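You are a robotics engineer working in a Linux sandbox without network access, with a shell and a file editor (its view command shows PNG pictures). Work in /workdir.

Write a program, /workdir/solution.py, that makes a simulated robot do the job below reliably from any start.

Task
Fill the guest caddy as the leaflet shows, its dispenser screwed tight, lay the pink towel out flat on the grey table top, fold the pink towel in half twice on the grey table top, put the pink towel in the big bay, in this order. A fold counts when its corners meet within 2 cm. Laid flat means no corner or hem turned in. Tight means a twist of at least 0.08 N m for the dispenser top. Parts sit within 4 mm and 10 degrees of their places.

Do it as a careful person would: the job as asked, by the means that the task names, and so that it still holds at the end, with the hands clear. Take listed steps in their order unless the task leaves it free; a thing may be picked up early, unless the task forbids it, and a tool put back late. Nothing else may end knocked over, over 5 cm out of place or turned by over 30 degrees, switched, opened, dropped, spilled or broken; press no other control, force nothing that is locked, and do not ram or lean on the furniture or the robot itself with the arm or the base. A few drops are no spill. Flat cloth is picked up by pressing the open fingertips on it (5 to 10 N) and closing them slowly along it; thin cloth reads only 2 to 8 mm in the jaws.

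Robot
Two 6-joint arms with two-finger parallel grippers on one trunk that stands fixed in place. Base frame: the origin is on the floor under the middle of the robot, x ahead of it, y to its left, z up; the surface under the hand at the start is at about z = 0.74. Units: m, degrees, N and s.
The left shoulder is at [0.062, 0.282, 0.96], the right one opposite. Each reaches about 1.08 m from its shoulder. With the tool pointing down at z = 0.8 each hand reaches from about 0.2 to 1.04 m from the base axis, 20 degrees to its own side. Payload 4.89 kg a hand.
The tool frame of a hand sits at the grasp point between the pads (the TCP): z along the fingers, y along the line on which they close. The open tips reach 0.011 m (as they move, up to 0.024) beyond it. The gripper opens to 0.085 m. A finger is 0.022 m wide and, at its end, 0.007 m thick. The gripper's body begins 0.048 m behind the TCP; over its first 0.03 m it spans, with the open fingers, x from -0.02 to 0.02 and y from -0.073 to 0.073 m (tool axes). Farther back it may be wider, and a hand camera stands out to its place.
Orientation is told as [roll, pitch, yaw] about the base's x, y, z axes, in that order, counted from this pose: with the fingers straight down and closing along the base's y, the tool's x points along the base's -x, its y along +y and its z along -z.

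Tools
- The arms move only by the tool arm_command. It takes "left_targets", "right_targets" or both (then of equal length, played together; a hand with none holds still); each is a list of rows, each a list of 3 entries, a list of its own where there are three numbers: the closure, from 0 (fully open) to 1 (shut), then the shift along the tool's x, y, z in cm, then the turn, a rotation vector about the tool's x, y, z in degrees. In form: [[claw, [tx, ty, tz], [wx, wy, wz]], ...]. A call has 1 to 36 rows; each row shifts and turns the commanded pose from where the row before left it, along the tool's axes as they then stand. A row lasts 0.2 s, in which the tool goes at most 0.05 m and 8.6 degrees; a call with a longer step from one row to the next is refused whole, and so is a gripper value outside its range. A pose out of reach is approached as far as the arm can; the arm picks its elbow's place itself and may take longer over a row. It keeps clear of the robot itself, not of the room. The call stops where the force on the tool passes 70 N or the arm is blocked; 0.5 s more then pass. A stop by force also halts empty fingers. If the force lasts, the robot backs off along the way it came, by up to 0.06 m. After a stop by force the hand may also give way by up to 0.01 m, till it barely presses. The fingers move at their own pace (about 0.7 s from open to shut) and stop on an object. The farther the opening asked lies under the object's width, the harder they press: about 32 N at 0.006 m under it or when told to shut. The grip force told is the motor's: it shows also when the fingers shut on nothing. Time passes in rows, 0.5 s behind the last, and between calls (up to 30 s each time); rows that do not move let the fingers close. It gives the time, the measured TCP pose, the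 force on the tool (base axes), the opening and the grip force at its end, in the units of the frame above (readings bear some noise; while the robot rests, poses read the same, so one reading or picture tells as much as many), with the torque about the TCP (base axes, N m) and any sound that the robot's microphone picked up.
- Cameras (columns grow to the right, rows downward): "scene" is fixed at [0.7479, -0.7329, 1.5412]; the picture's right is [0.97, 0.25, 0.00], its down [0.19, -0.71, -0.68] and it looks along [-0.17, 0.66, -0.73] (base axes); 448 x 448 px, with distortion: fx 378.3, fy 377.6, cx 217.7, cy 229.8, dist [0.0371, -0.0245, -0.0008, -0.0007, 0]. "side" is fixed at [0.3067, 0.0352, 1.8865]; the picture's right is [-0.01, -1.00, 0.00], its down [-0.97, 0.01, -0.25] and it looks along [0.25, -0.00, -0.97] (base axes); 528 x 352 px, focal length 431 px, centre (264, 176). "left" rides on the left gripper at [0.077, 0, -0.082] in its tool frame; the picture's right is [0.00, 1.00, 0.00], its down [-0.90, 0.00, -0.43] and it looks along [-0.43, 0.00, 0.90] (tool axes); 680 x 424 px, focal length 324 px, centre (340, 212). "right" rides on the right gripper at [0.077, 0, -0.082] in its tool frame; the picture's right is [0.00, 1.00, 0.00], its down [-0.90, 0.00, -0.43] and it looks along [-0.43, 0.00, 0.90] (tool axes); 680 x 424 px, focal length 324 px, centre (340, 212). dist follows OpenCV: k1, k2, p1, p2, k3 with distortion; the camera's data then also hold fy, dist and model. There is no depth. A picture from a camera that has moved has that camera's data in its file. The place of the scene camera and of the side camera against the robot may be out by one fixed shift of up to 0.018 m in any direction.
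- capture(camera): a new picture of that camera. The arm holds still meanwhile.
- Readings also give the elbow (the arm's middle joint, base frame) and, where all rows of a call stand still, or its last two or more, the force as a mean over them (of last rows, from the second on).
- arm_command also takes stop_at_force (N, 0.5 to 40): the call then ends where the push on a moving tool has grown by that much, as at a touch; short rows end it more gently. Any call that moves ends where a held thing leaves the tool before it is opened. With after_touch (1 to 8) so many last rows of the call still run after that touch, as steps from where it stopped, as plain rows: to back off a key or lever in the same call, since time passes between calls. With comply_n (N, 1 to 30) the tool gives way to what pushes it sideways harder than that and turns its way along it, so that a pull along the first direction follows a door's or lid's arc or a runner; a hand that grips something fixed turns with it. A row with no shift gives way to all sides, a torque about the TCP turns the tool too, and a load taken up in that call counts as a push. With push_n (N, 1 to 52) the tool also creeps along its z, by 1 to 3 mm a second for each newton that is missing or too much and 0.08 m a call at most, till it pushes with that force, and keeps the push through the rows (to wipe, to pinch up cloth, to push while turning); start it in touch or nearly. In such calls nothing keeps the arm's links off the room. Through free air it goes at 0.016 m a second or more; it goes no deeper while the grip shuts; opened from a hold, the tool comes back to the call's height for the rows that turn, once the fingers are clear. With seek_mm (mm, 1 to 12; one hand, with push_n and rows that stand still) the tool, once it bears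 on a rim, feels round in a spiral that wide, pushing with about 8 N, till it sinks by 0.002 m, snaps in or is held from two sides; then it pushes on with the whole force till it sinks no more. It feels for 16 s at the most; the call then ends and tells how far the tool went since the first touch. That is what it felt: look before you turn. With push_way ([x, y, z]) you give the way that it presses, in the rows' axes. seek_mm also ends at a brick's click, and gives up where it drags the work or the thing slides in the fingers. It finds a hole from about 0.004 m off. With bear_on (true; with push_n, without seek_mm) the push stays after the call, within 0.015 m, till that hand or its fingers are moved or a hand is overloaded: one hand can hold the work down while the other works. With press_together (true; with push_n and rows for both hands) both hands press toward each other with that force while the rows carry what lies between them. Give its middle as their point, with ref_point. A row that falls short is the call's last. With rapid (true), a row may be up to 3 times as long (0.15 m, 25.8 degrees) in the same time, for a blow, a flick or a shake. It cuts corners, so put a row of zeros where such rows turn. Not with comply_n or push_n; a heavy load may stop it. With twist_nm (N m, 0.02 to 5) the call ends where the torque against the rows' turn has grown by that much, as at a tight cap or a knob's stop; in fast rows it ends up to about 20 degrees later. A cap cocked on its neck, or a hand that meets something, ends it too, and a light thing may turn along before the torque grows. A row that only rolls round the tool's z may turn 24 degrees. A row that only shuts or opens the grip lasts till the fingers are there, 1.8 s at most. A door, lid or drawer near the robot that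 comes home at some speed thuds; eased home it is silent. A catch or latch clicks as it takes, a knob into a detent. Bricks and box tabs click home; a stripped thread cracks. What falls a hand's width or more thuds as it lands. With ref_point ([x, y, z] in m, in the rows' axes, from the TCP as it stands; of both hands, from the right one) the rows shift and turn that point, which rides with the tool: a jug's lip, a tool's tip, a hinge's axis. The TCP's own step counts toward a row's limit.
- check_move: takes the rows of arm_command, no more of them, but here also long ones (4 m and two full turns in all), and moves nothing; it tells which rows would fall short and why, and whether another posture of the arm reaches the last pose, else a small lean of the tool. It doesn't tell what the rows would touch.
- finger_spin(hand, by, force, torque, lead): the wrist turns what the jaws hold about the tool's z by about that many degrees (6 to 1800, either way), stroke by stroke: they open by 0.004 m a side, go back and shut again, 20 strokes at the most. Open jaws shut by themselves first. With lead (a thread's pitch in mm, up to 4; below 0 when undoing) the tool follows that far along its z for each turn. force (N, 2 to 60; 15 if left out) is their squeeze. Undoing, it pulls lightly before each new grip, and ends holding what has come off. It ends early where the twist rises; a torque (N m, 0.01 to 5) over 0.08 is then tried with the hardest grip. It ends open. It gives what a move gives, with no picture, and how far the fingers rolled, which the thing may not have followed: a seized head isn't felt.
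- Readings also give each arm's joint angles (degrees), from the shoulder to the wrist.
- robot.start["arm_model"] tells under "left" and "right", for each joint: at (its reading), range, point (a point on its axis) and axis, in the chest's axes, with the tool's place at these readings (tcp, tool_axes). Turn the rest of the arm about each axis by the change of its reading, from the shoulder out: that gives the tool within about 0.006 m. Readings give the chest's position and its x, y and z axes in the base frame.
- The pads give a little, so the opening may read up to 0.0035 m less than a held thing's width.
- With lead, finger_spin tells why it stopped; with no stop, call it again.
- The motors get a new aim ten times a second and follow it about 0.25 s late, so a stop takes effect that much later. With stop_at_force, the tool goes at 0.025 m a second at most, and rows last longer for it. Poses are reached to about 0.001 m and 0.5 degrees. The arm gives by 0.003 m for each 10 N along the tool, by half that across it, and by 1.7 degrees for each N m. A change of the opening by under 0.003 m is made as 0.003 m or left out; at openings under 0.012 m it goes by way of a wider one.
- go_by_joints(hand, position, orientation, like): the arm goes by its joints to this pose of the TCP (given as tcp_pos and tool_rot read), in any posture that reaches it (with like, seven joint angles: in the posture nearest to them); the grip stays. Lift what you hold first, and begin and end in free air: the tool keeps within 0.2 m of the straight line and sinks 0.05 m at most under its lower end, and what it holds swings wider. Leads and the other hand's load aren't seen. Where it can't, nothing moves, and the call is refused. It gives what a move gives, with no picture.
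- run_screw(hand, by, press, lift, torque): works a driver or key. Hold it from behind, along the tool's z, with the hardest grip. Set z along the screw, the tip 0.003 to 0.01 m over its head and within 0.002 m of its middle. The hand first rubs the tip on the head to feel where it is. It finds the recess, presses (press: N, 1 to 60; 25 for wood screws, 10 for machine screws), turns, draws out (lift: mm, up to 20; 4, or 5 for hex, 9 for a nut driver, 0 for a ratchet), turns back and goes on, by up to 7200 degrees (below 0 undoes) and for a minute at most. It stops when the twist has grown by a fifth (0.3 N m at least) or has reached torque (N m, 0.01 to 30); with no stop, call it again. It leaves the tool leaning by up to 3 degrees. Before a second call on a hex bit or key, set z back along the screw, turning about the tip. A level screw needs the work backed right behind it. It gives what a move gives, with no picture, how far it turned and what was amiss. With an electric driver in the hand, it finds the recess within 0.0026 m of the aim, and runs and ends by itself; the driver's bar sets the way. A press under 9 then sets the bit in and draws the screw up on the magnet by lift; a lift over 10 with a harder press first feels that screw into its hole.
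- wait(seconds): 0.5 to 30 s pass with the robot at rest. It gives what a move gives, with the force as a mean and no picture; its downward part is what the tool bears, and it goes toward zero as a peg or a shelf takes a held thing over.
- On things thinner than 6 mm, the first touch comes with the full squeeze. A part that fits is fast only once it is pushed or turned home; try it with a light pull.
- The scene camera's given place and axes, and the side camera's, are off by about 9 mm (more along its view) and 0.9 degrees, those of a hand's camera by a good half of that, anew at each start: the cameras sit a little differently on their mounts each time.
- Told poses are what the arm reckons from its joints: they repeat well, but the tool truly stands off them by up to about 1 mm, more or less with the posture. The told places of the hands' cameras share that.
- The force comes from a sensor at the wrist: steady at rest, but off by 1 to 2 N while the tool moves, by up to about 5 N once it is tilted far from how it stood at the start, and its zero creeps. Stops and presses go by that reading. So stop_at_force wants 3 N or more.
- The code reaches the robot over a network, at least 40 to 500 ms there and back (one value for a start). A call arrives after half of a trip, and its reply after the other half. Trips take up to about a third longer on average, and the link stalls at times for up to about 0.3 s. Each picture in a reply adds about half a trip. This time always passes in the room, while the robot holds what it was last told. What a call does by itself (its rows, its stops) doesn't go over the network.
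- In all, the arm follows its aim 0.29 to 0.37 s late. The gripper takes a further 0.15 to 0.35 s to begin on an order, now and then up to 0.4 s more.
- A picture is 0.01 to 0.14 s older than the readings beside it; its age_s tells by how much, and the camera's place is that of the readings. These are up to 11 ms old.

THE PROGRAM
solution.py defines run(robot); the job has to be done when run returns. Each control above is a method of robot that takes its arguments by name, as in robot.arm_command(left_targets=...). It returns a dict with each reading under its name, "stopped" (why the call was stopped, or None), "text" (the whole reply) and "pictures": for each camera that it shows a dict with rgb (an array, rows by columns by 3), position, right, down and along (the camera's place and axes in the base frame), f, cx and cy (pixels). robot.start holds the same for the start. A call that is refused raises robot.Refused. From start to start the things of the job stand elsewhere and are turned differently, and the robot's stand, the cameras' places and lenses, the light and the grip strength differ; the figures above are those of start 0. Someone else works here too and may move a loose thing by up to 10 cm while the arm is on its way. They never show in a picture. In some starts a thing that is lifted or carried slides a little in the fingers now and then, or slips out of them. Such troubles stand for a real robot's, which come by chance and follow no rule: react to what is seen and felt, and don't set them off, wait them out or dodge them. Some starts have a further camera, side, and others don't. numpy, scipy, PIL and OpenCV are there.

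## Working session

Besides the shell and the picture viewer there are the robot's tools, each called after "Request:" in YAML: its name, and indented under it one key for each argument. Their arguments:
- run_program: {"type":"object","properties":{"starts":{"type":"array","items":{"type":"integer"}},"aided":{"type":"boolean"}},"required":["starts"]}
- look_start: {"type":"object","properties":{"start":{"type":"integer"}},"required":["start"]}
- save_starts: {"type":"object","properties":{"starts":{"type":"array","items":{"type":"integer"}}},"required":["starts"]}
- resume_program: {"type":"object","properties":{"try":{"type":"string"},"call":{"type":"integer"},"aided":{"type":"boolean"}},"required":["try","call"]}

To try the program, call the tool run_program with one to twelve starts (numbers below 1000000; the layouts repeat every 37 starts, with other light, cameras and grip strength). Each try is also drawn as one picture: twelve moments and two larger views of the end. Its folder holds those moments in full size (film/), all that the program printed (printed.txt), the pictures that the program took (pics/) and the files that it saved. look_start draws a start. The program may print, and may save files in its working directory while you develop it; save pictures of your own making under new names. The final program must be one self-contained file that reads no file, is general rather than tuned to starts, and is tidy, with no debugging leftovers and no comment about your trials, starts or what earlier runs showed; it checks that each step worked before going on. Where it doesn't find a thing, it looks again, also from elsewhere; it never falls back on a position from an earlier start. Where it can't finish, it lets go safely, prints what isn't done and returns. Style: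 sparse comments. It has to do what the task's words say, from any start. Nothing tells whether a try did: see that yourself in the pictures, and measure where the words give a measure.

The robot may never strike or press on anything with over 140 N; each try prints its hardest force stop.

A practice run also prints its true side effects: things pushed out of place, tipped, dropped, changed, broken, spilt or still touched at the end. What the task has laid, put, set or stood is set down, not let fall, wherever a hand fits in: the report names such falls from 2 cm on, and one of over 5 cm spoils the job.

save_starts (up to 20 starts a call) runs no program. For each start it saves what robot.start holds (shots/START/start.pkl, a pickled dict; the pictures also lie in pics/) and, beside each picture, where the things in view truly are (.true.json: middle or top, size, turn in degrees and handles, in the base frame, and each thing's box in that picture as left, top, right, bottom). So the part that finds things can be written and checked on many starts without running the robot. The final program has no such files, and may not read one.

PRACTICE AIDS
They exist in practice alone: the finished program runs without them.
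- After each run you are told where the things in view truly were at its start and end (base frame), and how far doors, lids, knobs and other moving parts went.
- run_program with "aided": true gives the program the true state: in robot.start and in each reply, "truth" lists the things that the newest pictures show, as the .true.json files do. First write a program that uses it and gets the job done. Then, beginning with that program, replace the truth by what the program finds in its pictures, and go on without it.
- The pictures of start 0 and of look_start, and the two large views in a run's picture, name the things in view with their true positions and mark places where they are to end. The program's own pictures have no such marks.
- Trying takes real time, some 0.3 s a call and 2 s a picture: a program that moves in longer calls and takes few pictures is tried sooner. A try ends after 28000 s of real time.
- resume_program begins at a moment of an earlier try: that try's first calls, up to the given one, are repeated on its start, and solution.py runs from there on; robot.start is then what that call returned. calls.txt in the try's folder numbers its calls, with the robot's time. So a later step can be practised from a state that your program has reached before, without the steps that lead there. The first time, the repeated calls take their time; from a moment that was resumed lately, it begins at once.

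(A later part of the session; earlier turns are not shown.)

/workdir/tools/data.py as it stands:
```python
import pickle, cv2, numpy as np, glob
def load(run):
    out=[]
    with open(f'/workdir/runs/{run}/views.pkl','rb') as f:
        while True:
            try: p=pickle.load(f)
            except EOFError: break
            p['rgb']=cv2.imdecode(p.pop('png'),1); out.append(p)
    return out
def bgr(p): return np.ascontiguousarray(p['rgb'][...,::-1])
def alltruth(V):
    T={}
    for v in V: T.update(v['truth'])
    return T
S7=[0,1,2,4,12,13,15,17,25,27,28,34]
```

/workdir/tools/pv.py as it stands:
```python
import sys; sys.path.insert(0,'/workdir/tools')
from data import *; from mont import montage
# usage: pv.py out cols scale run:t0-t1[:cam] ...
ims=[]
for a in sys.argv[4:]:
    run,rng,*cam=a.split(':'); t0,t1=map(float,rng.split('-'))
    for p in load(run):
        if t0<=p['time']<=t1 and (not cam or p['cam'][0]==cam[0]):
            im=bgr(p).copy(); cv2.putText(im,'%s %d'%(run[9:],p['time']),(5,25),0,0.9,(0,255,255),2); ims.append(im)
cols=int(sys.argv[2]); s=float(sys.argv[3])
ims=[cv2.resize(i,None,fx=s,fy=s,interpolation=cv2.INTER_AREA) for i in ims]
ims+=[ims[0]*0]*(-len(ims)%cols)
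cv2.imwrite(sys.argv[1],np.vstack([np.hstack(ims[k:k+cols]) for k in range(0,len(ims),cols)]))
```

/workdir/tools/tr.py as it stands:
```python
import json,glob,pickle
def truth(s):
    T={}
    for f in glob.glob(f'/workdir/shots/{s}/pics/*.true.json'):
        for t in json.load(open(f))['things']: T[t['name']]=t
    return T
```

```bash
cd /workdir && cat src/d_search.py && cat src/f_job.py && cat src/d_models.py
```

```text
MIDDLE = {'bottle': 0.045, 'pump': 0.012, 'jar': 0.03, 'lid': 0.012, 'holder': 0.011, 'soap': 0.015}


def lattice(low, high, step):
    xs, ys = (np.arange(a, b + 1e-9, step) for a, b in zip(low, high))
    return np.dstack(np.meshgrid(xs, ys, indexing='ij'))


def colour_map(views, colour, cells, z):
    """The mean share of a colour that the views show at these places on the level z."""
    points = np.dstack([cells, np.full(cells.shape[:2], z)])
    total, weight = 0, 0.3
    for v in views:
        uv = v.project(points)
        w = sample(v.clear, uv) * ((v.eye[2] - z) / np.linalg.norm(points - v.eye, axis=2)) ** 4
        total, weight = total + w * sample(v.colour(colour), uv), weight + w
    return np.float32(total / weight)


def peaks(heat, cells, apart, least, most):
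    heat, found = heat.copy(), []
    while len(found) < most and heat.max() > least:
        found.append(cells[np.unravel_index(heat.argmax(), heat.shape)])
        heat[np.linalg.norm(cells - found[-1], axis=2) < apart] = 0
    return found


def best_views(views, p, n):
    """The views that show the place p and its surroundings best."""
    around = p + np.vstack([ring(0.04, n=8), ring(0.015, 0.03, n=4)])
    rated = [(v.sees(around).mean() ** 2 * unit(v.eye - p)[2] / norm(v.eye - p), k) for k, v in enumerate(views)]
    return [views[k] for rate, k in sorted(rated, reverse=True)[:n] if rate > 0.3]


def slide(shape, pose, views, shifts):
    """How well the model's edges and colour fit the pictures at each of these shifts."""
    total, count = np.zeros(len(shifts)), 30
    middle = pose(shape.middle)
    for v in views:
        _, uv, normals, kinds = shape.edges(v, pose)
        moves = v.project(middle + shifts) - v.project(middle)
        width, height = v.size
        base = np.rint(moves) @ [1, width]

        def look(image, places, layer=0):
            index = (np.rint(places) @ [1, width] + layer * width * height)[None] + base[:, None]
            return image.take(index.astype(int), mode='clip').sum(axis=1)

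        facing = np.rint(np.arctan2(normals[:, 1], normals[:, 0]) * 8 / np.pi) % 8
        uv_out, out = uv[kinds == 2], 3 * normals[kinds == 2]
        colour = v.colour(shape.colour)
        total += look(v.ridges(), uv, facing) + 0.5 * (look(colour, uv_out - out) - look(colour, uv_out + out))
        count += len(uv)
    return total / count


def guesses(name, spot, views, span=0.027):
    """Likely poses of a part near a spot, with their scores."""
    shape, found = SHAPES[name], []
    shifts = lattice((-span, -span), (span, span), 0.003).reshape(-1, 2) @ np.eye(2, 3)
    for turn, period in RESTS[name]:
        best = (0, None)
        for yaw in range(0, period, 10):
            R = rz(yaw) @ rot(turn)
            z = TABLE + 0.004 - (shape.points @ R[2]).min()
            pose = Pose(at(spot - R[:2, 2] * MIDDLE[name], z), R)
            scores = slide(shape, pose, views, shifts)
            if scores.max() > best[0]:
                best = (scores.max(), Pose(pose.p + shifts[scores.argmax()], R))
        if best[1]:
            found.append(best)
    return found


def find_slab(views, shape, low, high):
    """The rough pose of the caddy or the board, from its colour."""
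    cells = lattice(low, high, 0.005)
    share = colour_map(views, shape.colour, cells, TABLE + 0.7 * shape.high[2])
    best = (0.3, None)
    for yaw in range(-24, 25, 3):
        beyond = (np.abs(lattice((-0.22, -0.22), (0.22, 0.22), 0.005) @ rz(yaw)[:2, :2]) - shape.high[:2]).max(axis=2)
        inside, outside = (beyond < 0) & (beyond > -0.05), (beyond > 0) & (beyond < 0.025)
        heat = cv2.filter2D(share, -1, inside / inside.sum() - outside / outside.sum(), borderType=cv2.BORDER_CONSTANT)
        if heat.max() > best[0]:
            best = (heat.max(), Pose(at(cells[np.unravel_index(heat.argmax(), heat.shape)], TABLE), rz(yaw)))
    return best[1]


def find_leaflet(views, low, high):
    """The middle of the leaflet's foot, from the bright margin along its foot and sides."""
    feet = lattice(low, high, 0.006).reshape(-1, 2) @ np.eye(2, 3) + TABLE * UP
    slope = vec(0.5, 0, 0.866)
    edge = [(vec(0, y, 0), slope * 0.005, vec(-0.006, 0, 0)) for y in np.linspace(-0.19, 0.19, 12)]
    edge += [(slope * d + (0, s * 0.21, 0), vec(0, -s * 0.005, 0), vec(0, s * 0.007, 0))
             for s in (-1, 1) for d in (0.02, 0.05, 0.08, 0.11)]
    pairs = np.array([(p + inward, p + outward) for p, inward, outward in edge])
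    best = (0.25, None)
    for yaw in np.arange(-21, 22, 3):
        total, count = 0, 8
        for v in views:
            uv = v.project(feet[:, None, None] + pairs @ rz(yaw).T)
            light, seen = sample(v.light, uv), sample(v.clear, uv).min(axis=2)
            pale = sample(v.saturation, uv[:, :, 0]) < 0.15
            total = total + (seen * pale * ramp(light[..., 0] - light[..., 1], 0.02, 0.15)).sum(axis=1)
            count = count + 0.5 * seen.sum(axis=1) + 3
        scores = total / count
        if scores.max() > best[0]:
            best = (scores.max(), Pose(feet[scores.argmax()] - 0.005 * heading(yaw), rz(yaw)))
    return best[1]


def fit_leaning(pose, views, others):
    """Fit the lying pump, which leans in many ways, from several first poses."""
    shape, across = SHAPES['pump'], unit(np.cross(UP, pose.R[:, 2]))
    starts = [Pose(pose.p, rot(across * a) @ pose.R @ rz(b)) for a, b in ((0, 0), (-14, 0), (16, 0), (0, 20), (0, -20))]
    fits = [fit(shape, q, views, (7, 5, 4, 3, 2), (0.008, 0.008, 0.004, 8, 8, 10), others) for q in starts]
    return max(fits, key=lambda q: support(shape, q, views, others) - 15 * max(0, TABLE - q(SPOUT.points)[:, 2].min()))


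def fit_standing(pose, views, others):
    """Fit the upright pump, whichever way its spout points."""
    shape, loose = SHAPES['pump'], (0.003, 0.003, 0.002, 3, 3, 8)
    pose = fit(shape, pose, views, (8, 5, 3), loose, others)
    turned = [Pose(pose.p, pose.R @ rz(a)) for a in range(0, 360, 4)]
    pose = max(turned, key=lambda q: support(SPOUT, q, views) + 0.08 * (q is turned[0]))
    return fit(shape, pose, views, (4, 3, 2), loose, others)


def fit_resting(name, pose, views, level, others):
    """Fit a part on the assumption that it rests on a level surface."""
    shape = SHAPES[name]
    for reaches in ((8, 6, 4), (3, 2)):
        if name == 'pump':
            R = rot(unit(np.cross(UP, pose.R[:, 2])) * (102.7 - pose.tilt)) @ pose.R
            low = (shape.pieces[0] @ R[2]).min()
            axes, loose = np.c_[unit(at(R[:, 2], 0)), unit(np.cross(UP, R[:, 2])), UP], (0.005, 0.005, 0.0005, 2, 0.7, 6)
            rests = [rz(bearing(R[:, 2]) - 90) @ rot([-102.7, 0, 0]) @ rz(spin) for spin in (12, 168)]
            R = max(rests, key=lambda Q: support(SPOUT, Pose(pose.p, Q), views) + 0.1 * Q[:, 0] @ R[:, 0])
        else:
            k = np.abs(pose.R[2]).argmax()
            axis = pose.R[:, k] * np.sign(pose.R[2, k])
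            R = rot(unit(np.cross(axis, UP)) * angle(axis, UP)) @ pose.R
            low = (shape.points @ R[2]).min()
            axes, loose = np.eye(3), (0.005, 0.005, 0.0005, 0.3, 0.3, 6)
        p = pose(0, 0, MIDDLE[name]) - R[:, 2] * MIDDLE[name]
        pose = fit(shape, Pose(at(p, level - low), R), views, reaches, loose, others, axes)
    return pose


def fit_held(name, pose, view):
    """Fit a part in the jaws, where it may have slid or swung."""
    shape, hand = SHAPES[name], view.hand
    pads, across = hand(0, 0, 0.012), hand.R[:, 1]
    starts = [pose] + [pose + d * unit(across * across[2] - UP) for d in (0.007, 0.014)]
    starts += [Pose(pads, rot(across * a)) @ (pose + -pads) for a in (12, -12) if name != 'lid']
    loose = (0.003, 0.0005, 0.002, 0.7, 0.7 if name == 'lid' else 4, 0.7)
    fits = [fit(shape, q, [view], (10, 6, 4, 2), loose, axes=hand.R) for q in starts]
    return max(fits, key=lambda q: support(shape, q, [view]) + 0.07 * (q is fits[0]))


ORDER = ('bottle', 'pump', 'jar', 'lid', 'holder', 'soap')
SURE = {'bottle': 0.42, 'pump': 0.4, 'jar': 0.55, 'lid': 0.42, 'holder': 0.5, 'soap': 0.55}
FLAT = (1e-5, 1e-3, 1e-3)


def aimed(target, R, distance):
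    """The tool pose with these axes whose camera looks at the target."""
    return Pose(target - R @ CAMERA(0, 0, distance), R)


class Job:
    """Looking and moving, for all the steps."""

    def __init__(self, robot):
        self.robot, self.body, self.room = robot, Body(robot), Room()
        self.hands = self.left, self.right = self.body.left, self.body.right
        keep_start(robot)  #D

    def look(self, hand):
        reply = self.robot.capture(camera=hand.side)
        keep(self, hand, reply)  #D
        return View(reply['pictures'][hand.side], hand.mount, hand.pose, hand.gap)

    def other(self, hand):
        return self.left if hand is self.right else self.right

    def rest(self, hand):
        """Where a hand waits while the other one works."""
        y = self.room.caddy.p[1] + (0.22 if hand is self.left else -0.72)
        return Pose([max(self.room.caddy.p[0] - 0.03, 0.45), y, 1.02], tool())

    def route(self, hand, goal, claw=None):
        """Way points up, across and down to a pose, as low as is safe."""
        cloud, skip = gripper_cloud(max(hand.gap, 0.0852 * (1 - (hand.claw if claw is None else claw)))), None
        if hand.held:
            skip, grip = hand.held
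            cloud = np.vstack([cloud, grip(SHAPES[skip].points[::2])])
        steps = hand.sweep(hand.pose, goal, np.linspace(0, 1, 13))
        far = norm((goal.p - hand.p)[:2]) > 0.12
        for level in np.arange(min(hand.p[2], goal.p[2]), 1.2, 0.015):
            way = [Pose(at(q.p, max(q.p[2], level)), q.R) for q in steps]
            if all(self.room.clearance(q(cloud), skip) > 0.014 and (not far or q(cloud)[:, 2].min() > TABLE + 0.07) for q in way[1:-1]):
                break
        return [(q.p, q.R, claw) for q in (way[0], way[4], way[8], way[12], goal)]

    def move(self, hand, goal, claw=None):
        """Take a hand to a pose while the other one makes way, or after it has."""
        other = self.other(hand)
        goals = {other: (self.rest(other), 0.0)} if norm(other.p - self.rest(other).p) > 0.02 else {}
        goals[hand] = (goal, claw)
        try:
            stop = self.body.play({h: self.route(h, *g) for h, g in goals.items()})
        except Failed:
            stop = FELL_SHORT
        if stop == FELL_SHORT:
            stop = [self.body.play({h: self.route(h, *g)}) for h, g in goals.items()][-1]
        if stop:
            raise Failed(f'the arm stopped on its way ({stop})')

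    def views(self, hand, target, distance=0.24, yaws=(0,)):
        """Pictures of a place, from those of these sides that the hand can reach."""
        views = []
        for yaw in yaws:
            for pitch, more in ((10, 0), (22, 0), (-8, 0), (25, 0.08), (38, 0.08), (-22, 0.05)):
                pose = aimed(target, tool(yaw, pitch), distance + more)
                if hand.reaches(pose) and self.room.clearance(pose(gripper_cloud(0.085))) > 0.02:
                    self.move(hand, pose, None if hand.held else 0.0)
                    views.append(self.look(hand))
                    break
        return views

    def survey(self):
        """Find the caddy, the board and the leaflet, and fit each camera's mount on the first two."""
        room, hands = self.room, (self.left, self.right)
        views = {h: [] for h in hands}
        for x in (0.5, 0.62, 0.42):
            self.body.play({h: [(at(h.p, 1.1),), (vec(x, y, 1.14), tool(0, 18), 0.0)] for h, y in zip(hands, (0.25, -0.35))})
            for h in hands:
                views[h].append(self.look(h))
            room.caddy = find_slab(views[self.left], CADDY, (0.15, -0.1), (0.9, 0.6))
            room.board = find_slab(views[self.right], BOARD, (0.15, -0.8), (0.9, -0.05))
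            if room.caddy and room.board:
                break
        else:
            raise Failed('the caddy or the board is not to be seen')
        for yaw, ahead in ((65, 0.03), (0, 0.12), (-65, 0.03)):
            R = tool(yaw, 14)
            self.body.play({h: [(q.p, q.R)] for h, q in ((self.left, aimed(room.caddy(ahead, 0, 0) + heading(yaw) * 0.02, R, 0.42)),
                                                         (self.right, aimed(room.board(ahead, 0, 0), R, 0.42)))})
            for h in hands:
                views[h].append(self.look(h))
        room.caddy, room.board = (fit(shape, pose, views[h], (20, 12, 6, 4, 3, 2, 2), (0.01, 0.01) + FLAT + (3,), mount=h.mount)
                                  for h, shape, pose in zip(hands, (CADDY, BOARD), (room.caddy, room.board)))
        middle = (room.caddy.p + room.board.p)[:2] / 2
        for h in hands:
            h.mount['known'], h.table_y = True, middle[1] + 0.035
            for v in views[h]:
                v.update()
        room.leaflet = find_leaflet([views[h][k] for h in hands for k in (0, -2)], middle + (0.15, -0.1), middle + (0.35, 0.17))
        room.map_cloth(views[self.right] + views[self.left][:1])
        log('survey', room.caddy.p, room.caddy.yaw, support(CADDY, room.caddy, views[self.left]), room.board.p, support(BOARD, room.board, views[self.right]), room.leaflet and room.leaflet.p, [(h.mount['fix'].p * 1000).round(1).tolist() for h in hands])  #D
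        return views[self.right]

    def search(self, name, views, around, radius):
        """Find a part anywhere within the radius; returns whether it was found."""
        room, shape = self.room, SHAPES[name]
        cells = lattice(around[:2] - radius, around[:2] + radius, 0.004)
        heat = cv2.GaussianBlur(colour_map(views, shape.colour, cells, TABLE + (0.05 if name == 'jar' else 0.025)), (0, 0), 2.5 if name == 'pump' else 4)
        places = np.dstack([cells, np.zeros_like(heat)])
        heat[places[..., 0] < min(room.caddy.p[0], room.board.p[0]) - 0.21] = 0
        if room.leaflet:
            behind = room.leaflet.inverse()(places)
            heat[(behind[..., 0] > -0.01) & (np.abs(behind[..., 1]) < 0.22)] = 0
        taken = [p(0, 0, MIDDLE[n]) for n, p in room.parts.items() if n != name and SEATS.get(name, [''])[0] != n]
        for p in taken:
            heat[np.linalg.norm(cells - p[:2], axis=2) < 0.028] = 0
        spots = []
        if name in ('lid', 'pump') and norm((around - room.caddy.p)[:2]) < 0.25:
            heat[(np.abs(room.caddy.inverse()(places)[..., :2]) < 0.16).all(axis=2)] = 0
            spots = [room.caddy(x, y, 0)[:2] for x in np.linspace(-0.096, 0.096, 5) for y in np.linspace(-0.106, 0.102, 5)]
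        found = []
        for spot in spots + peaks(heat, cells, 0.045, 0.08, 4 if name == 'soap' else 7):
            near = best_views(views, at(spot, TABLE + 0.02), 3)
            found += [(score, pose, near) for score, pose in guesses(name, spot, near)]
        fits = [(fit(shape, pose, near, (7, 5, 3, 2), (0.01, 0.01, 0.005, 8, 8, 10)), near)
                for _, pose, near in sorted(found, key=lambda f: -f[0])[:5]]
        if name == 'pump' and spots:
            near = best_views(views, room.goal(name).p, 3)
            fits.append((fit_standing(room.goal(name), near, ()), near))
        best = (SURE[name], None)
        for pose, near in fits:
            score = support(shape, pose, near)
            if score > best[0] and all(norm((pose(0, 0, MIDDLE[name]) - p)[:2]) > 0.025 for p in taken):
                best = (score, pose)
        if best[1]:
            room.parts[name] = best[1]
        log('search', name, best[0], best[1] and err(name, best[1]))  #D
        return best[1] is not None

    def refit(self, name, views, loose=(0.005, 0.005, 0.003, 4, 4, 6), share=0.7):
        """Check a part's known pose against new pictures; returns whether the last one bears it out."""
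        room, shape, old = self.room, SHAPES[name], self.room.parts[name]
        others = room.near(name, old(0, 0, MIDDLE[name]))
        if name == 'pump':
            pose = (fit_leaning if old.tilt > 60 else fit_standing)(old, views, others)
        else:
            pose = fit(shape, old, views, (8, 5, 3, 2), loose, others)
        if room.in_bay(name):
            resting = fit_resting(name, pose, views, TABLE + FLOOR, others)
            pose = resting if support(shape, resting, views, others) + 0.08 > support(shape, pose, views, others) else pose
        score = support(shape, pose, views[-1:], others)
        log('refit', name, len(views), score, err(name, pose))  #D
        if score < share * SURE[name]:
            return False
        room.parts[name] = pose
        return True

    def find_caddy(self, hand):
        """Look for the caddy anew; what is in it has gone along with it."""
        room, old = self.room, self.room.caddy
        views = self.views(hand, old(0, -0.05 * (hand is self.right), 0), 0.42, (0, 50))
        rough = find_slab(views, CADDY, old.p[:2] - 0.36, old.p[:2] + 0.36) if views else None
        if not rough:
            raise Failed('the caddy is not to be seen')
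        room.caddy = fit(CADDY, rough, views, (20, 12, 6, 4, 3, 2), (0.01, 0.01) + FLAT + (3,))
        log('find caddy', (room.caddy.p - old.p) * 1000, room.caddy.yaw, support(CADDY, room.caddy, views), err('caddy', room.caddy))  #D
        for name, pose in room.parts.items():
            if (np.abs(old.inverse()(pose.p)[:2]) < 0.14).all() and not (hand.held and hand.held[0] == name):
                room.parts[name] = room.caddy @ old.inverse() @ pose

    def track_caddy(self, hand, view):
        """Follow small shifts of the caddy; returns False if it had to be looked for."""
        room = self.room
        others = [(SHAPES[n], p) for n, p in room.parts.items() if norm(p.p - room.caddy.p) < 0.25]
        loose = (0.003, 0.003) + FLAT + (1,) if hand is self.left else (0.004, 0.004, 0.003, 0.7, 0.7, 1)
        pose = fit(CADDY, room.caddy, [view], (8, 6, 4, 2), loose, others)
        edges, score = match_edges(CADDY, pose, view, 2, others), support(CADDY, pose, [view], others)
        log('caddy', (pose.p - room.caddy.p)[:2] * 1000, pose.yaw, score, edges and len(edges[0]), err('caddy', pose))  #D
        if edges and len(edges[0]) > 30 and score < 0.38:
            self.find_caddy(hand)
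            return False
        if hand is self.left and score > 0.38:
            room.caddy = pose
        return True


# Models stand on z = 0 with their long side along x. The pump's z = 0 is its collar's lower edge, x its spout.
WELL_Y, FLOOR = 0.0967, 0.006
WELL_X = {'bottle': 0.0944, 'jar': 0.0141, 'holder': -0.0769}
BAY_Y = -0.0442


def block(hx, hy, low, high, r=0.0, bevel=0.0, y=0.0):
    levels = [(low, bevel), (low + 0.3 * bevel, 0.3 * bevel), (low + bevel, 0),
              (high - bevel, 0), (high - 0.3 * bevel, 0.3 * bevel), (high, bevel)]
    return [frame(hx - d, hy - d, z, r and max(r - d, 0.0005), y=y) for z, d in (levels if bevel else levels[::5])]


def rod(radius, low, high, x=0.0, y=0.0, n=28):
    return [ring(radius, z, x, y, n) for z in (low, high)]


CADDY = Shape('wood', [block(0.13, 0.0958, 0, 0.0293, y=-0.0442), block(0.13, 0.046, 0, 0.0153, y=0.094)],
              [(frame(0.1235, 0.0893, 0.0293, y=-0.0442), 0),
               (frame(0.0265, 0.0265, 0.0153, x=WELL_X['bottle'], y=WELL_Y), 0),
               (ring(0.0285, 0.0153, WELL_X['jar'], WELL_Y), 0),
               (frame(0.0435, 0.0295, 0.0153, x=WELL_X['holder'], y=WELL_Y), 0)], 0.008)
WALLS = Shape('wood', [block(0.13, 0.046, 0, 0.0153, y=0.094), block(0.13, 0.14, 0, FLOOR)]
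              + [block(0.13, 0.0035, 0, 0.0293, y=y) for y in (-0.1365, 0.0481)]
              + [[p + (x, 0, 0) for p in block(0.0035, 0.0958, 0, 0.0293, y=-0.0442)] for x in (-0.1265, 0.1265)])
EASEL = Shape('metal', [[np.array([(x, y, z) for y in (-0.21, 0.21) for x, z in ((0, 0), (0.153, 0.265), (0.2, 0))])]])
BOARD = Shape('board', [block(0.16, 0.085, 0, 0.0085)], spacing=0.006)
POST = Shape('board', [rod(0.011, 0, 0.085, 0.1, 0.045, 12)])
SPOUT = Shape('metal', [[p @ rot([0, 90, 0]).T + [0, 0, 0.0377] for p in rod(0.0031, 0.009, 0.032, n=10)]], spacing=0.0015)
SHAPES = {
    'bottle': Shape('green', [block(0.025, 0.025, 0, 0.0797, 0.005, 0.005), rod(0.0119, 0.078, 0.091)],
                    [(ring(0.0119, 0.091), -1), (ring(0.0085, 0.091), 1)], trust=0.7),
    'pump': Shape('metal', [rod(0.0159, 0, 0.0167, n=20), rod(0.0041, 0.016, 0.032, n=10), rod(0.0096, 0.0315, 0.0428, n=16),
                            SPOUT.pieces, rod(0.0028, -0.0607, 0.001, n=10)], spacing=0.0025),
    'jar': Shape('green', [rod(0.027, 0, 0.06)], [(ring(0.027, 0.06), -1), (ring(0.0234, 0.06), 1)], trust=0.7),
    'lid': Shape('wood', [rod(0.0269, 0.0074, 0.0134), rod(0.0073, 0.0124, 0.029, n=16), rod(0.022, 0, 0.008)],
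                 [(ring(0.025, 0.0134), 0), (ring(0.0058, 0.029), 0)]),
    'holder': Shape('green', [block(0.0418, 0.0278, 0, 0.022, 0.0074)], [(frame(0.0388, 0.0248, 0.022, 0.0045), 1)]),
    'soap': Shape('yellow', [block(0.0353, 0.0214, 0, 0.03, 0.006, 0.005)]),
}
# The ways a part may lie: its turn from upright, and the yaw after which it looks the same.
RESTS = {
    'bottle': [((0, 0, 0), 90), ((0, 90, 0), 360)],
    'pump': [((103, 0, 0), 360), ((-103, 0, 0), 360)],
    'jar': [((0, 0, 0), 1), ((0, 90, 0), 360)],
    'lid': [((0, 0, 0), 1)],
    'holder': [((0, 0, 0), 180)],
    'soap': [((0, 0, 0), 180), ((90, 0, 0), 180)],
}
```

```bash
cd /workdir && python tools/pv.py v/a.png 2 1 037_start15:150-192 && ls runs/037_start15
```

```text
calls.txt
film
film.png
log.txt
pics
printed.txt
solution.py
start.pkl
views.pkl
```

View /workdir/v/a.png

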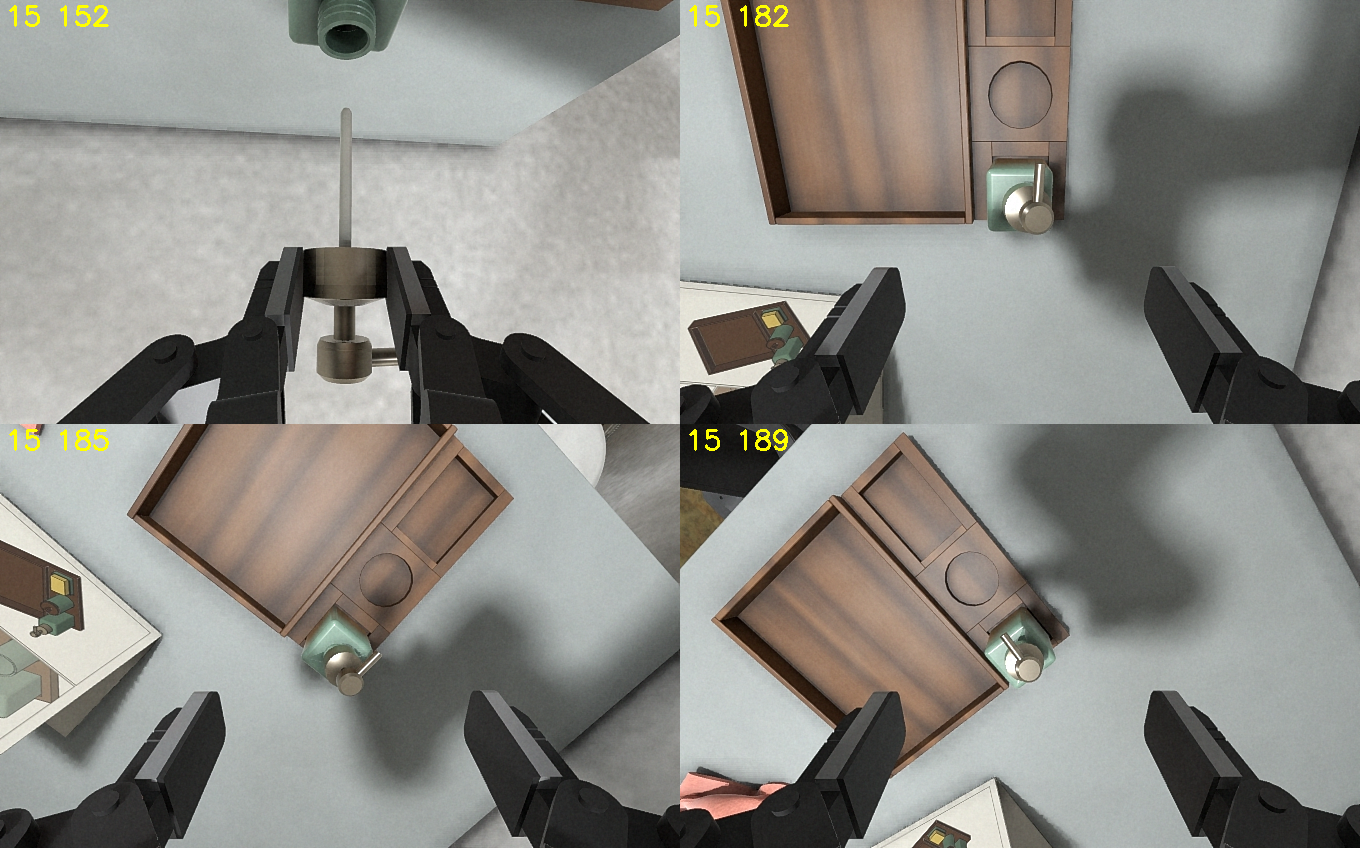

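```bash
cd /workdir && grep -h "seated? pump" runs/037_start*/log.txt | cut -c1-260; grep -h "refit pump" runs/037_start*/log.txt | grep "tilt [0-9]/\|tilt 1[0-9]/" | cut -c1-100; ls tools; cat tools/t11.py | head -40
```

```text
 174 seated? pump [0.384,-0.709,0.293] 1.142 0 {'name': 'dispenser top', 'centre': [0.482, 0.359, 0.823], 'size': [0.032, 0.048, 0.105], 'yaw': -97.0, 'tilt': 0, 'foot_top_z': [0.771, 0.876]}
 240 seated? pump [-0.643,-0.046,-0.44] 0.420 0 {'name': 'dispenser top', 'centre': [0.482, 0.359, 0.817], 'size': [0.032, 0.048, 0.105], 'yaw': -90.0, 'tilt': 0, 'foot_top_z': [0.765, 0.87]}
 157 seated? pump [0.432,1.073,0.133] 1.641 0 {'name': 'dispenser top', 'centre': [0.531, 0.362, 0.823], 'size': [0.032, 0.048, 0.105], 'yaw': -97.0, 'tilt': 0, 'foot_top_z': [0.771, 0.876]}
 224 seated? pump [-0.433,1.276,-0.489] 1.174 0 {'name': 'dispenser top', 'centre': [0.532, 0.36, 0.817], 'size': [0.032, 0.048, 0.105], 'yaw': -88.0, 'tilt': 0, 'foot_top_z': [0.765, 0.87]}
 182 seated? pump [1.523,-0.092,0.416] 1.379 0 {'name': 'dispenser top', 'centre': [0.483, 0.312, 0.823], 'size': [0.032, 0.048, 0.105], 'yaw': -94.0, 'tilt': 0, 'foot_top_z': [0.771, 0.876]}
 250 seated? pump [-0.093,0.879,-0.218] 0.474 0 {'name': 'dispenser top', 'centre': [0.482, 0.311, 0.817], 'size': [0.032, 0.048, 0.105], 'yaw': -86.0, 'tilt': 0, 'foot_top_z': [0.765, 0.87]}
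 167 seated? pump [-1.3,1.795,0.242] 0.692 0 {'name': 'dispenser top', 'centre': [0.581, 0.312, 0.823], 'size': [0.032, 0.048, 0.105], 'yaw': -97.0, 'tilt': 0, 'foot_top_z': [0.771, 0.876]}
 236 seated? pump [-1.743,2.816,-0.647] 0.517 0 {'name': 'dispenser top', 'centre': [0.58, 0.311, 0.817], 'size': [0.032, 0.048, 0.105], 'yaw': -89.0, 'tilt': 0, 'foot_top_z': [0.765, 0.87]}
 170 seated? pump [0.342,0.064,0.119] 0.735 0 {'name': 'dispenser top', 'centre': [0.529, 0.36, 0.823], 'size': [0.032, 0.048, 0.105], 'yaw': -77.0, 'tilt': 0, 'foot_top_z': [0.771, 0.876]}
 230 seated? pump [0.026,0.831,-0.466] 0.083 0 {'name': 'dispenser top', 'centre': [0.532, 0.359, 0.817], 'size': [0.032, 0.048, 0.105], 'yaw': -69.0, 'tilt': 0, 'foot_top_z': [0.765, 0.87]}
 148 seated? pump [1.636,-0.629,0.424] 0.858 0 {'name': 'dispenser top', 'centre': [0.481, 0.311, 0.823], 'size': [0.032, 0.048, 0.105], 'yaw': -96.0, 'tilt': 0, 'foot_top_z': [0.771, 0.876]}
 212 seated? pump [0.683,0.879,-0.186] 1.108 0 {'name': 'dispenser top', 'centre': [0.481, 0.311, 0.817], 'size': [0.032, 0.048, 0.105], 'yaw': -89.0, 'tilt': 0, 'foot_top_z': [0.765, 0.87]}
 162 seated? pump [-0.511,-1.113,0.065] 1.059 0 {'name': 'dispenser top', 'centre': [0.631, 0.361, 0.823], 'size': [0.032, 0.048, 0.105], 'yaw': -96.0, 'tilt': 0, 'foot_top_z': [0.771, 0.876]}
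 227 seated? pump [-0.418,-0.023,-0.814] 0.281 0 {'name': 'dispenser top', 'centre': [0.632, 0.361, 0.817], 'size': [0.032, 0.048, 0.105], 'yaw': -89.0, 'tilt': 0, 'foot_top_z': [0.765, 0.87]}
 151 seated? pump [1.279,-1.171,0.247] 1.204 0 {'name': 'dispenser top', 'centre': [0.583, 0.305, 0.823], 'size': [0.032, 0.048, 0.105], 'yaw': -96.0, 'tilt': 0, 'foot_top_z': [0.771, 0.876]}
 216 seated? pump [2.613,0.601,0.239] 2.744 0 {'name': 'dispenser top', 'centre': [0.582, 0.305, 0.817], 'size': [0.032, 0.048, 0.105], 'yaw': -85.0, 'tilt': 0, 'foot_top_z': [0.765, 0.87]}
 164 seated? pump [0.692,-0.305,0.26] 1.162 0 {'name': 'dispenser top', 'centre': [0.632, 0.362, 0.823], 'size': [0.032, 0.048, 0.105], 'yaw': -96.0, 'tilt': 0, 'foot_top_z': [0.771, 0.876]}
 228 seated? pump [-0.378,0.227,-0.602] 0.750 0 {'name': 'dispenser top', 'centre': [0.631, 0.362, 0.817], 'size': [0.032, 0.048, 0.105], 'yaw': -90.0, 'tilt': 0, 'foot_top_z': [0.765, 0.87]}
 188 seated? pump [2.032,0.06,0.479] 1.501 0 {'name': 'dispenser top', 'centre': [0.531, 0.412, 0.823], 'size': [0.032, 0.048, 0.105], 'yaw': -96.0, 'tilt': 0, 'foot_top_z': [0.771, 0.876]}
 254 seated? pump [1.929,1.927,0.486] 1.890 0 {'name': 'dispenser top', 'centre': [0.529, 0.413, 0.817], 'size': [0.032, 0.048, 0.105], 'yaw': -87.0, 'tilt': 0, 'foot_top_z': [0.765, 0.87]}
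 158 seated? pump [0.269,0.959,0.521] 0.530 0 {'name': 'dispenser top', 'centre': [0.482, 0.31, 0.823], 'size': [0.032, 0.048, 0.105], 'yaw': -90.0, 'tilt': 0, 'foot_top_z': [0.771, 0.876]}
 221 seated? pump [1.323,1.504,0.464] 1.768 0 {'name': 'dispenser top', 'centre': [0.481, 0.31, 0.817], 'size': [0.032, 0.048, 0.105], 'yaw': -87.0, 'tilt': 0, 'foot_top_z': [0.765, 0.87]}
 174 refit pump 1 0.658 err [ 0.8 -0.  -0.5] tilt 1/0
 240 refit pump 1 0.607 err [-0.2 -0.3  4.7] tilt 0/0
 157 refit pump 1 0.637 err [ 1.9 -0.3 -1. ] tilt 2/0
 224 refit pump 1 0.628 err [-0.1  0.7  4.5] tilt 1/0
 182 refit pump 1 0.651 err [-0.4 -0.2 -0.4] tilt 1/0
 250 refit pump 1 0.619 err [-0.8  0.8  4.8] tilt 0/0
 182 refit pump 1 0.258 err [-1.7  3.7 -4.9] tilt 1/10
 167 refit pump 1 0.677 err [-1.  -0.5 -0.6] tilt 1/0
 236 refit pump 1 0.593 err [-0.3  0.5  4.3] tilt 1/0
 170 refit pump 1 0.545 err [ 2.9  0.2 -0.9] tilt 1/0
 230 refit pump 1 0.549 err [-0.2  0.7  4.6] tilt 0/0
 148 refit pump 1 0.607 err [ 2.2  0.3 -0.6] tilt 1/0
 212 refit pump 1 0.557 err [1.2 1.  4.7] tilt 1/0
 162 refit pump 1 0.685 err [-0.7 -1.2 -0.8] tilt 1/0
 227 refit pump 1 0.644 err [-1.5 -0.9  4.2] tilt 0/0
 151 refit pump 1 0.636 err [-0.4 -0.1 -0.6] tilt 1/0
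 216 refit pump 1 0.438 err [2.2 0.7 5.1] tilt 3/0
 164 refit pump 1 0.647 err [-0.6 -0.4 -0.6] tilt 1/0
 228 refit pump 1 0.606 err [-0.5 -0.5  4.5] tilt 1/0
 188 refit pump 1 0.658 err [-0.8  2.2 -0.3] tilt 2/0
 254 refit pump 1 0.420 err [1.4 1.6 5.4] tilt 2/0
 158 refit pump 1 0.647 err [-0.7  1.3 -0.4] tilt 1/0
 221 refit pump 1 0.497 err [1.7 1.4 5.3] tilt 2/0
build.sh
data.py
dev.py
k.sh
mock.py
mont.py
pinches.py
pv.py
revive.py
startsmap.py
t10.py
t11.py
t12.py
t3.py
t4.py
t5.py
t6.py
t7.py
t8.py
t9.py
t_caddy.py
t_chk.py
t_chk2.py
t_corner.py
t_corner2.py
t_dims.py
t_find.py
t_miss.py
t_outline.py
t_p.py
t_parts.py
t_pk.py
t_pk2.py
t_plan.py
t_pump.py
tc.py
tf.py
tl.sh
tp.py
tq.py
tq2.py
tq3.py
tq4.py
tq5.py
tq6.py
tr.py
tv.py
exec(open('/workdir/tools/dev.py').read())
from tr import truth
for s in (0,1,2,3,9,12,13,15,33,28):
    st=pickle.load(open(f'shots/{s}/start.pkl','rb')); T=truth(s); room=Room(); L=Hand('left',st); Rr=Hand('right',st)
    room.caddy=Pose(at(T['guest caddy']['centre'],.74))
    t=T.get('caddy leaflet')
    if t: room.leaflet=Pose(at(t['centre'],.74),rz(t['yaw']+90))@Pose([-.0965,0,0])
    L.table_y=room.caddy.p[1]-0.28
    room.parts['bottle']=room.goal('bottle'); home=room.goal('pump'); other=vec(max(room.caddy.p[0]-.03,.45),room.caddy.p[1]-.72,1.02)
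    print(s,room.caddy.p.round(2),end=' ')
    for spin in (12,168):
        R=room.caddy.R@rot([-103,0,0])@rz(spin); p=room.caddy(np.clip(0.47-room.caddy.p[0],-0.03,0.05),BAY_Y,FLOOR)
        room.parts['pump']=Pose(at(p,.746-(SHAPES['pump'].points@R[2]).min()),R)
        for goals in ([(Pose(home.p,rz(a)),0) for a in range(0,360,45)],[(Pose(home.p,rz(173)),0)]):
            g=plan_grasp(room,L,other,'pump',goals)
            if g:
                e=g.goal@g.hold; print('| %d: c%.1f spout %.0f lean %.0f z%s'%(spin,g.cost,g.goal.yaw,angle(e.R[:,2],-UP),round(bearing(e.R[:,2]))),end=' ')
            else: print('| %d: none'%spin,end=' ')
    print()
```

```bash
cd /workdir && awk '$1>=960' runs/037_start36/log.txt | cut -c1-260 | tail -60
```

```text
 965 pinch 65 c-1 l off [ 31.5  -1.8 -12.2] yaw -90 F [-4.2,-1.4,10.0] gap 9.9 
 965   at l [511.0,-45.2,747.7]
 965 pinch 65 c-1 r off [ 34.1   0.8 -12.5] yaw 90 F [-2.3,2.0,10.4] gap 12.0 
 965   at r [514.8,-204.6,747.5]
 967 carry l off [ 0.1  1.4 -4. ] yaw -89 F [-0.3,-0.1,-1.1] gap 9.6 
 967 carry r off [ 0.2 -1.2 -4.7] yaw 90 F [-0.1,0.8,-1.0] gap 10.8 
 970 carry l off [ 1.   0.1 -0.7] yaw -90 F [-0.5,0.1,-1.0] gap 9.3 
 970 carry r off [ 0.4 -0.2 -0.3] yaw 90 F [-1.2,-0.4,-1.9] gap 10.8 
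 970   Tp [[0.679,-0.028,0.772],[0.673,-0.03,0.77],[0.659,-0.029,0.77],[0.687,-0.021,0.786]] 0.090 0.900 sides [0.007,0.014,0.033,0.018]
 976 carry l off [-1.5  0.4  1.7] yaw -90 F [-0.4,0.5,1.2] gap 9.3 
 976 carry r off [-1.2  1.1  1. ] yaw 90 F [-0.5,0.0,0.5] gap 10.5 
 976   Tp [[0.586,-0.025,0.754],[0.582,-0.026,0.748],[0.571,-0.027,0.743],[0.58,-0.02,0.762]] 0.190 0.796 sides [0.007,0.012,0.022,0.011]
 985 pic 80 r
 985   T [[0.592,-0.029,0.754],[0.589,-0.031,0.748],[0.578,-0.031,0.743],[0.58,-0.024,0.762]] 0.270 0.767 sides [0.007,0.012,0.02,0.015]
 985   O [0.516,-0.128] -1.9 [0.148,0.218] area 0.278 whole  [0.445,-0.229]:1.5 [0.579,-0.239]:0.6 [0.592,-0.027]:2.1 [0.445,-0.019]:1.0
 989 pic 81 l
 989   T [[0.592,-0.029,0.754],[0.589,-0.031,0.748],[0.578,-0.031,0.743],[0.58,-0.024,0.762]] 0.270 0.767 sides [0.007,0.012,0.02,0.015]
 989   O [0.553,-0.126] -0.3 [0.08,0.206] area 0.136 cut  [0.579,-0.23]:0.6 [0.593,-0.028]:1.4
 994 pic 82 l
 994   T [[0.592,-0.029,0.754],[0.589,-0.031,0.748],[0.578,-0.031,0.743],[0.58,-0.024,0.762]] 0.270 0.767 sides [0.007,0.012,0.02,0.015]
 994   O [0.507,-0.125] -2.0 [0.167,0.199] area 0.255 cut  [0.58,-0.228]:1.0 [0.592,-0.035]:2.2
 994 APART table 13.958 [[-5.0,4.0],[6.0,-1.0],[-7.0,4.0],[-7.0,-0.0]] TRUE adj 13 max 14 [[-7.0,-2.0],[4.0,-1.0],[6.0,1.0],[-6.0,5.0]]
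 999 pic 83 l
 999 caddy [-0.357,-0.085] 0.103 0.850 243 err [-0.1  0.4 -0.3] tilt 0/0
 999 pair 1.398 0.057 True 88/-12/t22/r-40 88/12/t22/r-40
1016 pinch 65 c-1 l off [ 31.8  -3.7 -13. ] yaw 86 F [-2.7,-3.4,9.7] gap 14.7 
1016   at l [505.2,-50.6,749.0]
1016 pinch 65 c-1 r off [ 33.3   0.1 -13.2] yaw 91 F [-2.1,3.8,10.6] gap 12.3 
1016   at r [501.3,-205.1,748.9]
1018 carry l off [ 1.   1.4 -5. ] yaw 88 F [0.0,-1.4,-1.4] gap 14.1 
1018 carry r off [ 0.3 -0.5 -4.9] yaw 88 F [0.5,1.6,-1.2] gap 11.7 
1022 carry l off [-1.1  0.2 -0.3] yaw 1 F [-1.4,0.2,-1.1] gap 9.6 
1022 carry r off [-0.1 -0.5  0.6] yaw 0 F [2.2,-0.8,-1.2] gap 11.1 
1022   Tp [[0.589,0.002,0.781],[0.583,0.014,0.774],[0.578,0.022,0.757],[0.594,-0.007,0.801]] 0.090 0.911 sides [0.015,0.019,0.055,0.022]
1028 carry l off [ 0.9 -0.1  1.2] yaw -0 F [-1.9,2.4,1.4] gap 9.6 
1028 carry r off [1.2 1.  4.2] yaw -1 F [3.8,1.4,5.1] gap 11.1 
1028   Tp [[0.59,0.114,0.759],[0.588,0.123,0.754],[0.59,0.129,0.749],[0.594,0.123,0.769]] 0.180 0.807 sides [0.01,0.008,0.021,0.014]
1040 pic 84 l
1040   T [[0.589,0.113,0.759],[0.588,0.123,0.754],[0.59,0.129,0.749],[0.595,0.123,0.768]] 0.260 0.785 sides [0.011,0.008,0.021,0.015]
1040   O [0.491,0.183] -0.1 [0.217,0.142] area 0.258 whole  [0.385,0.12]:0.8 [0.594,0.112]:1.6 [0.597,0.254]:1.3 [0.384,0.254]:0.9
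1040 stowed 1.000 0.258 [-0.112,-0.096,0.025] [0.104,0.046,0.025]
1042 pic 85 l
1042   T [[0.589,0.113,0.759],[0.588,0.123,0.754],[0.59,0.129,0.749],[0.595,0.123,0.768]] 0.260 0.785 sides [0.011,0.008,0.021,0.015]
1042   O [0.558,0.185] 0.1 [0.077,0.145] area 0.096 cut  [0.592,0.113]:1.4 [0.59,0.258]:0.5
1049 pic 86 l
1049   T [[0.589,0.113,0.759],[0.588,0.123,0.754],[0.59,0.129,0.749],[0.595,0.123,0.768]] 0.260 0.785 sides [0.011,0.008,0.021,0.015]
1049   O [0.493,0.193] -2.3 [0.199,0.157] area 0.217 cut  [0.584,0.269]:1.3 [0.39,0.12]:0.9 [0.586,0.112]:1.3
1049 APART bay 12.868 [[-5.0,4.0],[5.0,-4.0],[-6.0,3.0],[-4.0,-4.0]] TRUE adj 12 max 16 [[-11.0,-1.0],[-5.0,-3.0],[5.0,-2.0],[-5.0,4.0]]
1049 FAILED its corners lie 14 mm apart
1049 ATTEMPT 3 -0.026 -1.000
1068 pinch 36 c3 l off [-17.4   0.3 -15.7] yaw -90 F [3.8,1.9,3.3] gap 9.9 
1068   at l [548.6,143.7,757.6]
1069 carry l off [-0.9  0.1 -2. ] yaw -89 F [0.6,1.1,-1.0] gap 9.9 
1069   Tp [[0.583,0.114,0.759],[0.586,0.123,0.756],[0.589,0.129,0.749],[0.557,0.127,0.793]] 0.250 0.811 sides [0.01,0.01,0.054,0.045]
1070 carry l off [-0.4  0.  -0.1] yaw -90 F [-0.1,1.4,-1.2] gap 9.9 
1078 carry l off [ 0.7  0.7 -0.3] yaw 45 F [0.4,0.3,0.1] gap 7.5 
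1088 pic 87 r
1088   T [[0.604,0.228,0.753],[0.351,0.137,0.761],[0.5,0.432,0.816],[0.486,0.446,1.022]] 0.470 1.040 sides [0.269,0.335,0.207,0.366]
1088   O [0.463,0.261] 9.5 [0.275,0.182] area 0.391 cut  [0.341,0.154]:2.5 [0.607,0.235]:1.1
1088 FAILED it does not lie flat
```

```bash
cd /workdir && awk '$1>=1075 && $1<=1135' runs/037_start13/log.txt | cut -c1-260 | tail -50
```

```text
1075 pinch 53 c2 r off [-16.4  19.7   2.7] yaw 40 F [1.6,-0.9,7.4] gap 3.9 
1075   at r [507.8,-87.5,748.3]
1078 carry l off [ 0.5 -0.1 -0.9] yaw -45 F [-0.2,-0.4,0.5] gap 3.7 
1078 carry r off [-0.1  1.  -1.8] yaw 45 F [0.0,0.5,0.0] gap 3.7 
1078 diagonal 0.411 -1.000
1078   Tp [[0.469,0.102,1.003],[0.492,0.09,0.793],[0.46,-0.323,0.796],[0.516,-0.305,0.999]] 0.150 1.030 sides [0.212,0.414,0.211,0.41]
1087 carry l off [0.4 0.3 0. ] yaw -45 F [0.1,-0.4,0.6] gap 3.9 
1087 carry r off [ 0.   0.3 -0.2] yaw 45 F [1.0,1.4,0.2] gap 3.9 
1088 carry l off [-0.   0.6  1.4] yaw -45 F [-0.2,0.7,3.5] gap 3.7 
1094 pic 75 l
1094   T [[0.374,0.099,0.752],[0.573,0.096,0.743],[0.521,-0.314,0.744],[0.413,-0.313,0.77]] 0.730 0.794 sides [0.199,0.413,0.111,0.414]
1094   O [0.47,-0.122] 2.1 [0.231,0.455] area 0.792 cut  [0.554,-0.326]:1.6 [0.575,0.097]:0.7
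1105 pinch 44 c1 l off [  1.8 -21.7  -4.2] yaw 4 F [-0.4,2.0,6.7] gap 5.5 
1105   at l [560.9,44.4,743.2]
1108 carry l off [-0.1  1.2 -2.4] yaw -0 F [-0.3,-0.2,0.3] gap 5.5 
1108 carry r off [-0.9  0.7 -0.6] yaw 90 F [0.0,0.9,-0.6] gap 3.7 
1108 edge length 0.478 [0, -90]
1108   Tp [[0.245,0.01,0.83],[0.295,0.136,1.006],[0.268,-0.193,0.871],[0.251,-0.344,1.022]] 0.220 1.041 sides [0.222,0.357,0.214,0.403]
1117 carry l off [-54.2  -1.2  47.2] yaw -0 F [-2.1,-2.5,2.1] gap 3.9 stopped in row 19 (right hand): the force on the tool passed its limit at 70 N (the readings are from after the stop); the commanded pose is now the measured on
1117 carry r off [-56.4  -0.1  48.5] yaw 90 F [-1.0,3.0,0.3] gap 2.3 stopped in row 19 (right hand): the force on the tool passed its limit at 70 N (the readings are from after the stop); the commanded pose is now the measured on
1117 FAILED the towel was lost or caught (stopped in row 19 (right hand): the force on the tool passed its limit at 70 N (the readings are from after the stop); the commanded pose is now the measured one)
1117 release right -0.600
1125 carry l off [-0.4  0.1 -0.1] yaw -0 F [-0.2,-0.8,-0.6] gap 3.9 
1132 carry l off [1.1 0.2 0.1] yaw 45 F [-0.3,-1.1,0.4] gap 3.9 
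```

```bash
cd /workdir && ls runs/037_start36/film | tail -4; ls runs/037_start36/pics | tail -8; tail -12 runs/037_start36/calls.txt | cut -c1-250; python - <<'E'
from PIL import Image
import glob
f=sorted(glob.glob('runs/037_start36/film/*'))[-3:]+sorted(glob.glob('runs/037_start36/pics/*.png'))[-3:]
print(f)
ims=[Image.open(x).convert('RGB') for x in f]
ims=[i.resize((int(i.width*440/i.height),440)) for i in ims]
W=max(sum(i.width for i in ims[:3]),sum(i.width for i in ims[3:]))
o=Image.new('RGB',(W,880))
for r in (0,1):
    x=0
    for i in ims[3*r:3*r+3]: o.paste(i,(x,440*r)); x+=i.width
o.save('v/a.png')
E
```

```text
08_724s.png
09_889s.png
10_976s.png
11_1091s.png
463_left.json
463_left.png
465_left.json
465_left.png
472_scene.json
472_scene.png
478_right.json
478_right.png
421 1062.2 s arm_command
422 1064.3 s arm_command
423 1067.8 s arm_command
424 1069.2 s arm_command
425 1069.3 s capture
426 1070.5 s arm_command
427 1078.1 s arm_command
428 1081.0 s arm_command
429 1084.8 s arm_command
430 1087.8 s arm_command
431 1088.0 s capture
432 1091.2 s arm_command
['runs/037_start36/film/09_889s.png', 'runs/037_start36/film/10_976s.png', 'runs/037_start36/film/11_1091s.png', 'runs/037_start36/pics/465_left.png', 'runs/037_start36/pics/472_scene.png', 'runs/037_start36/pics/478_right.png']
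```

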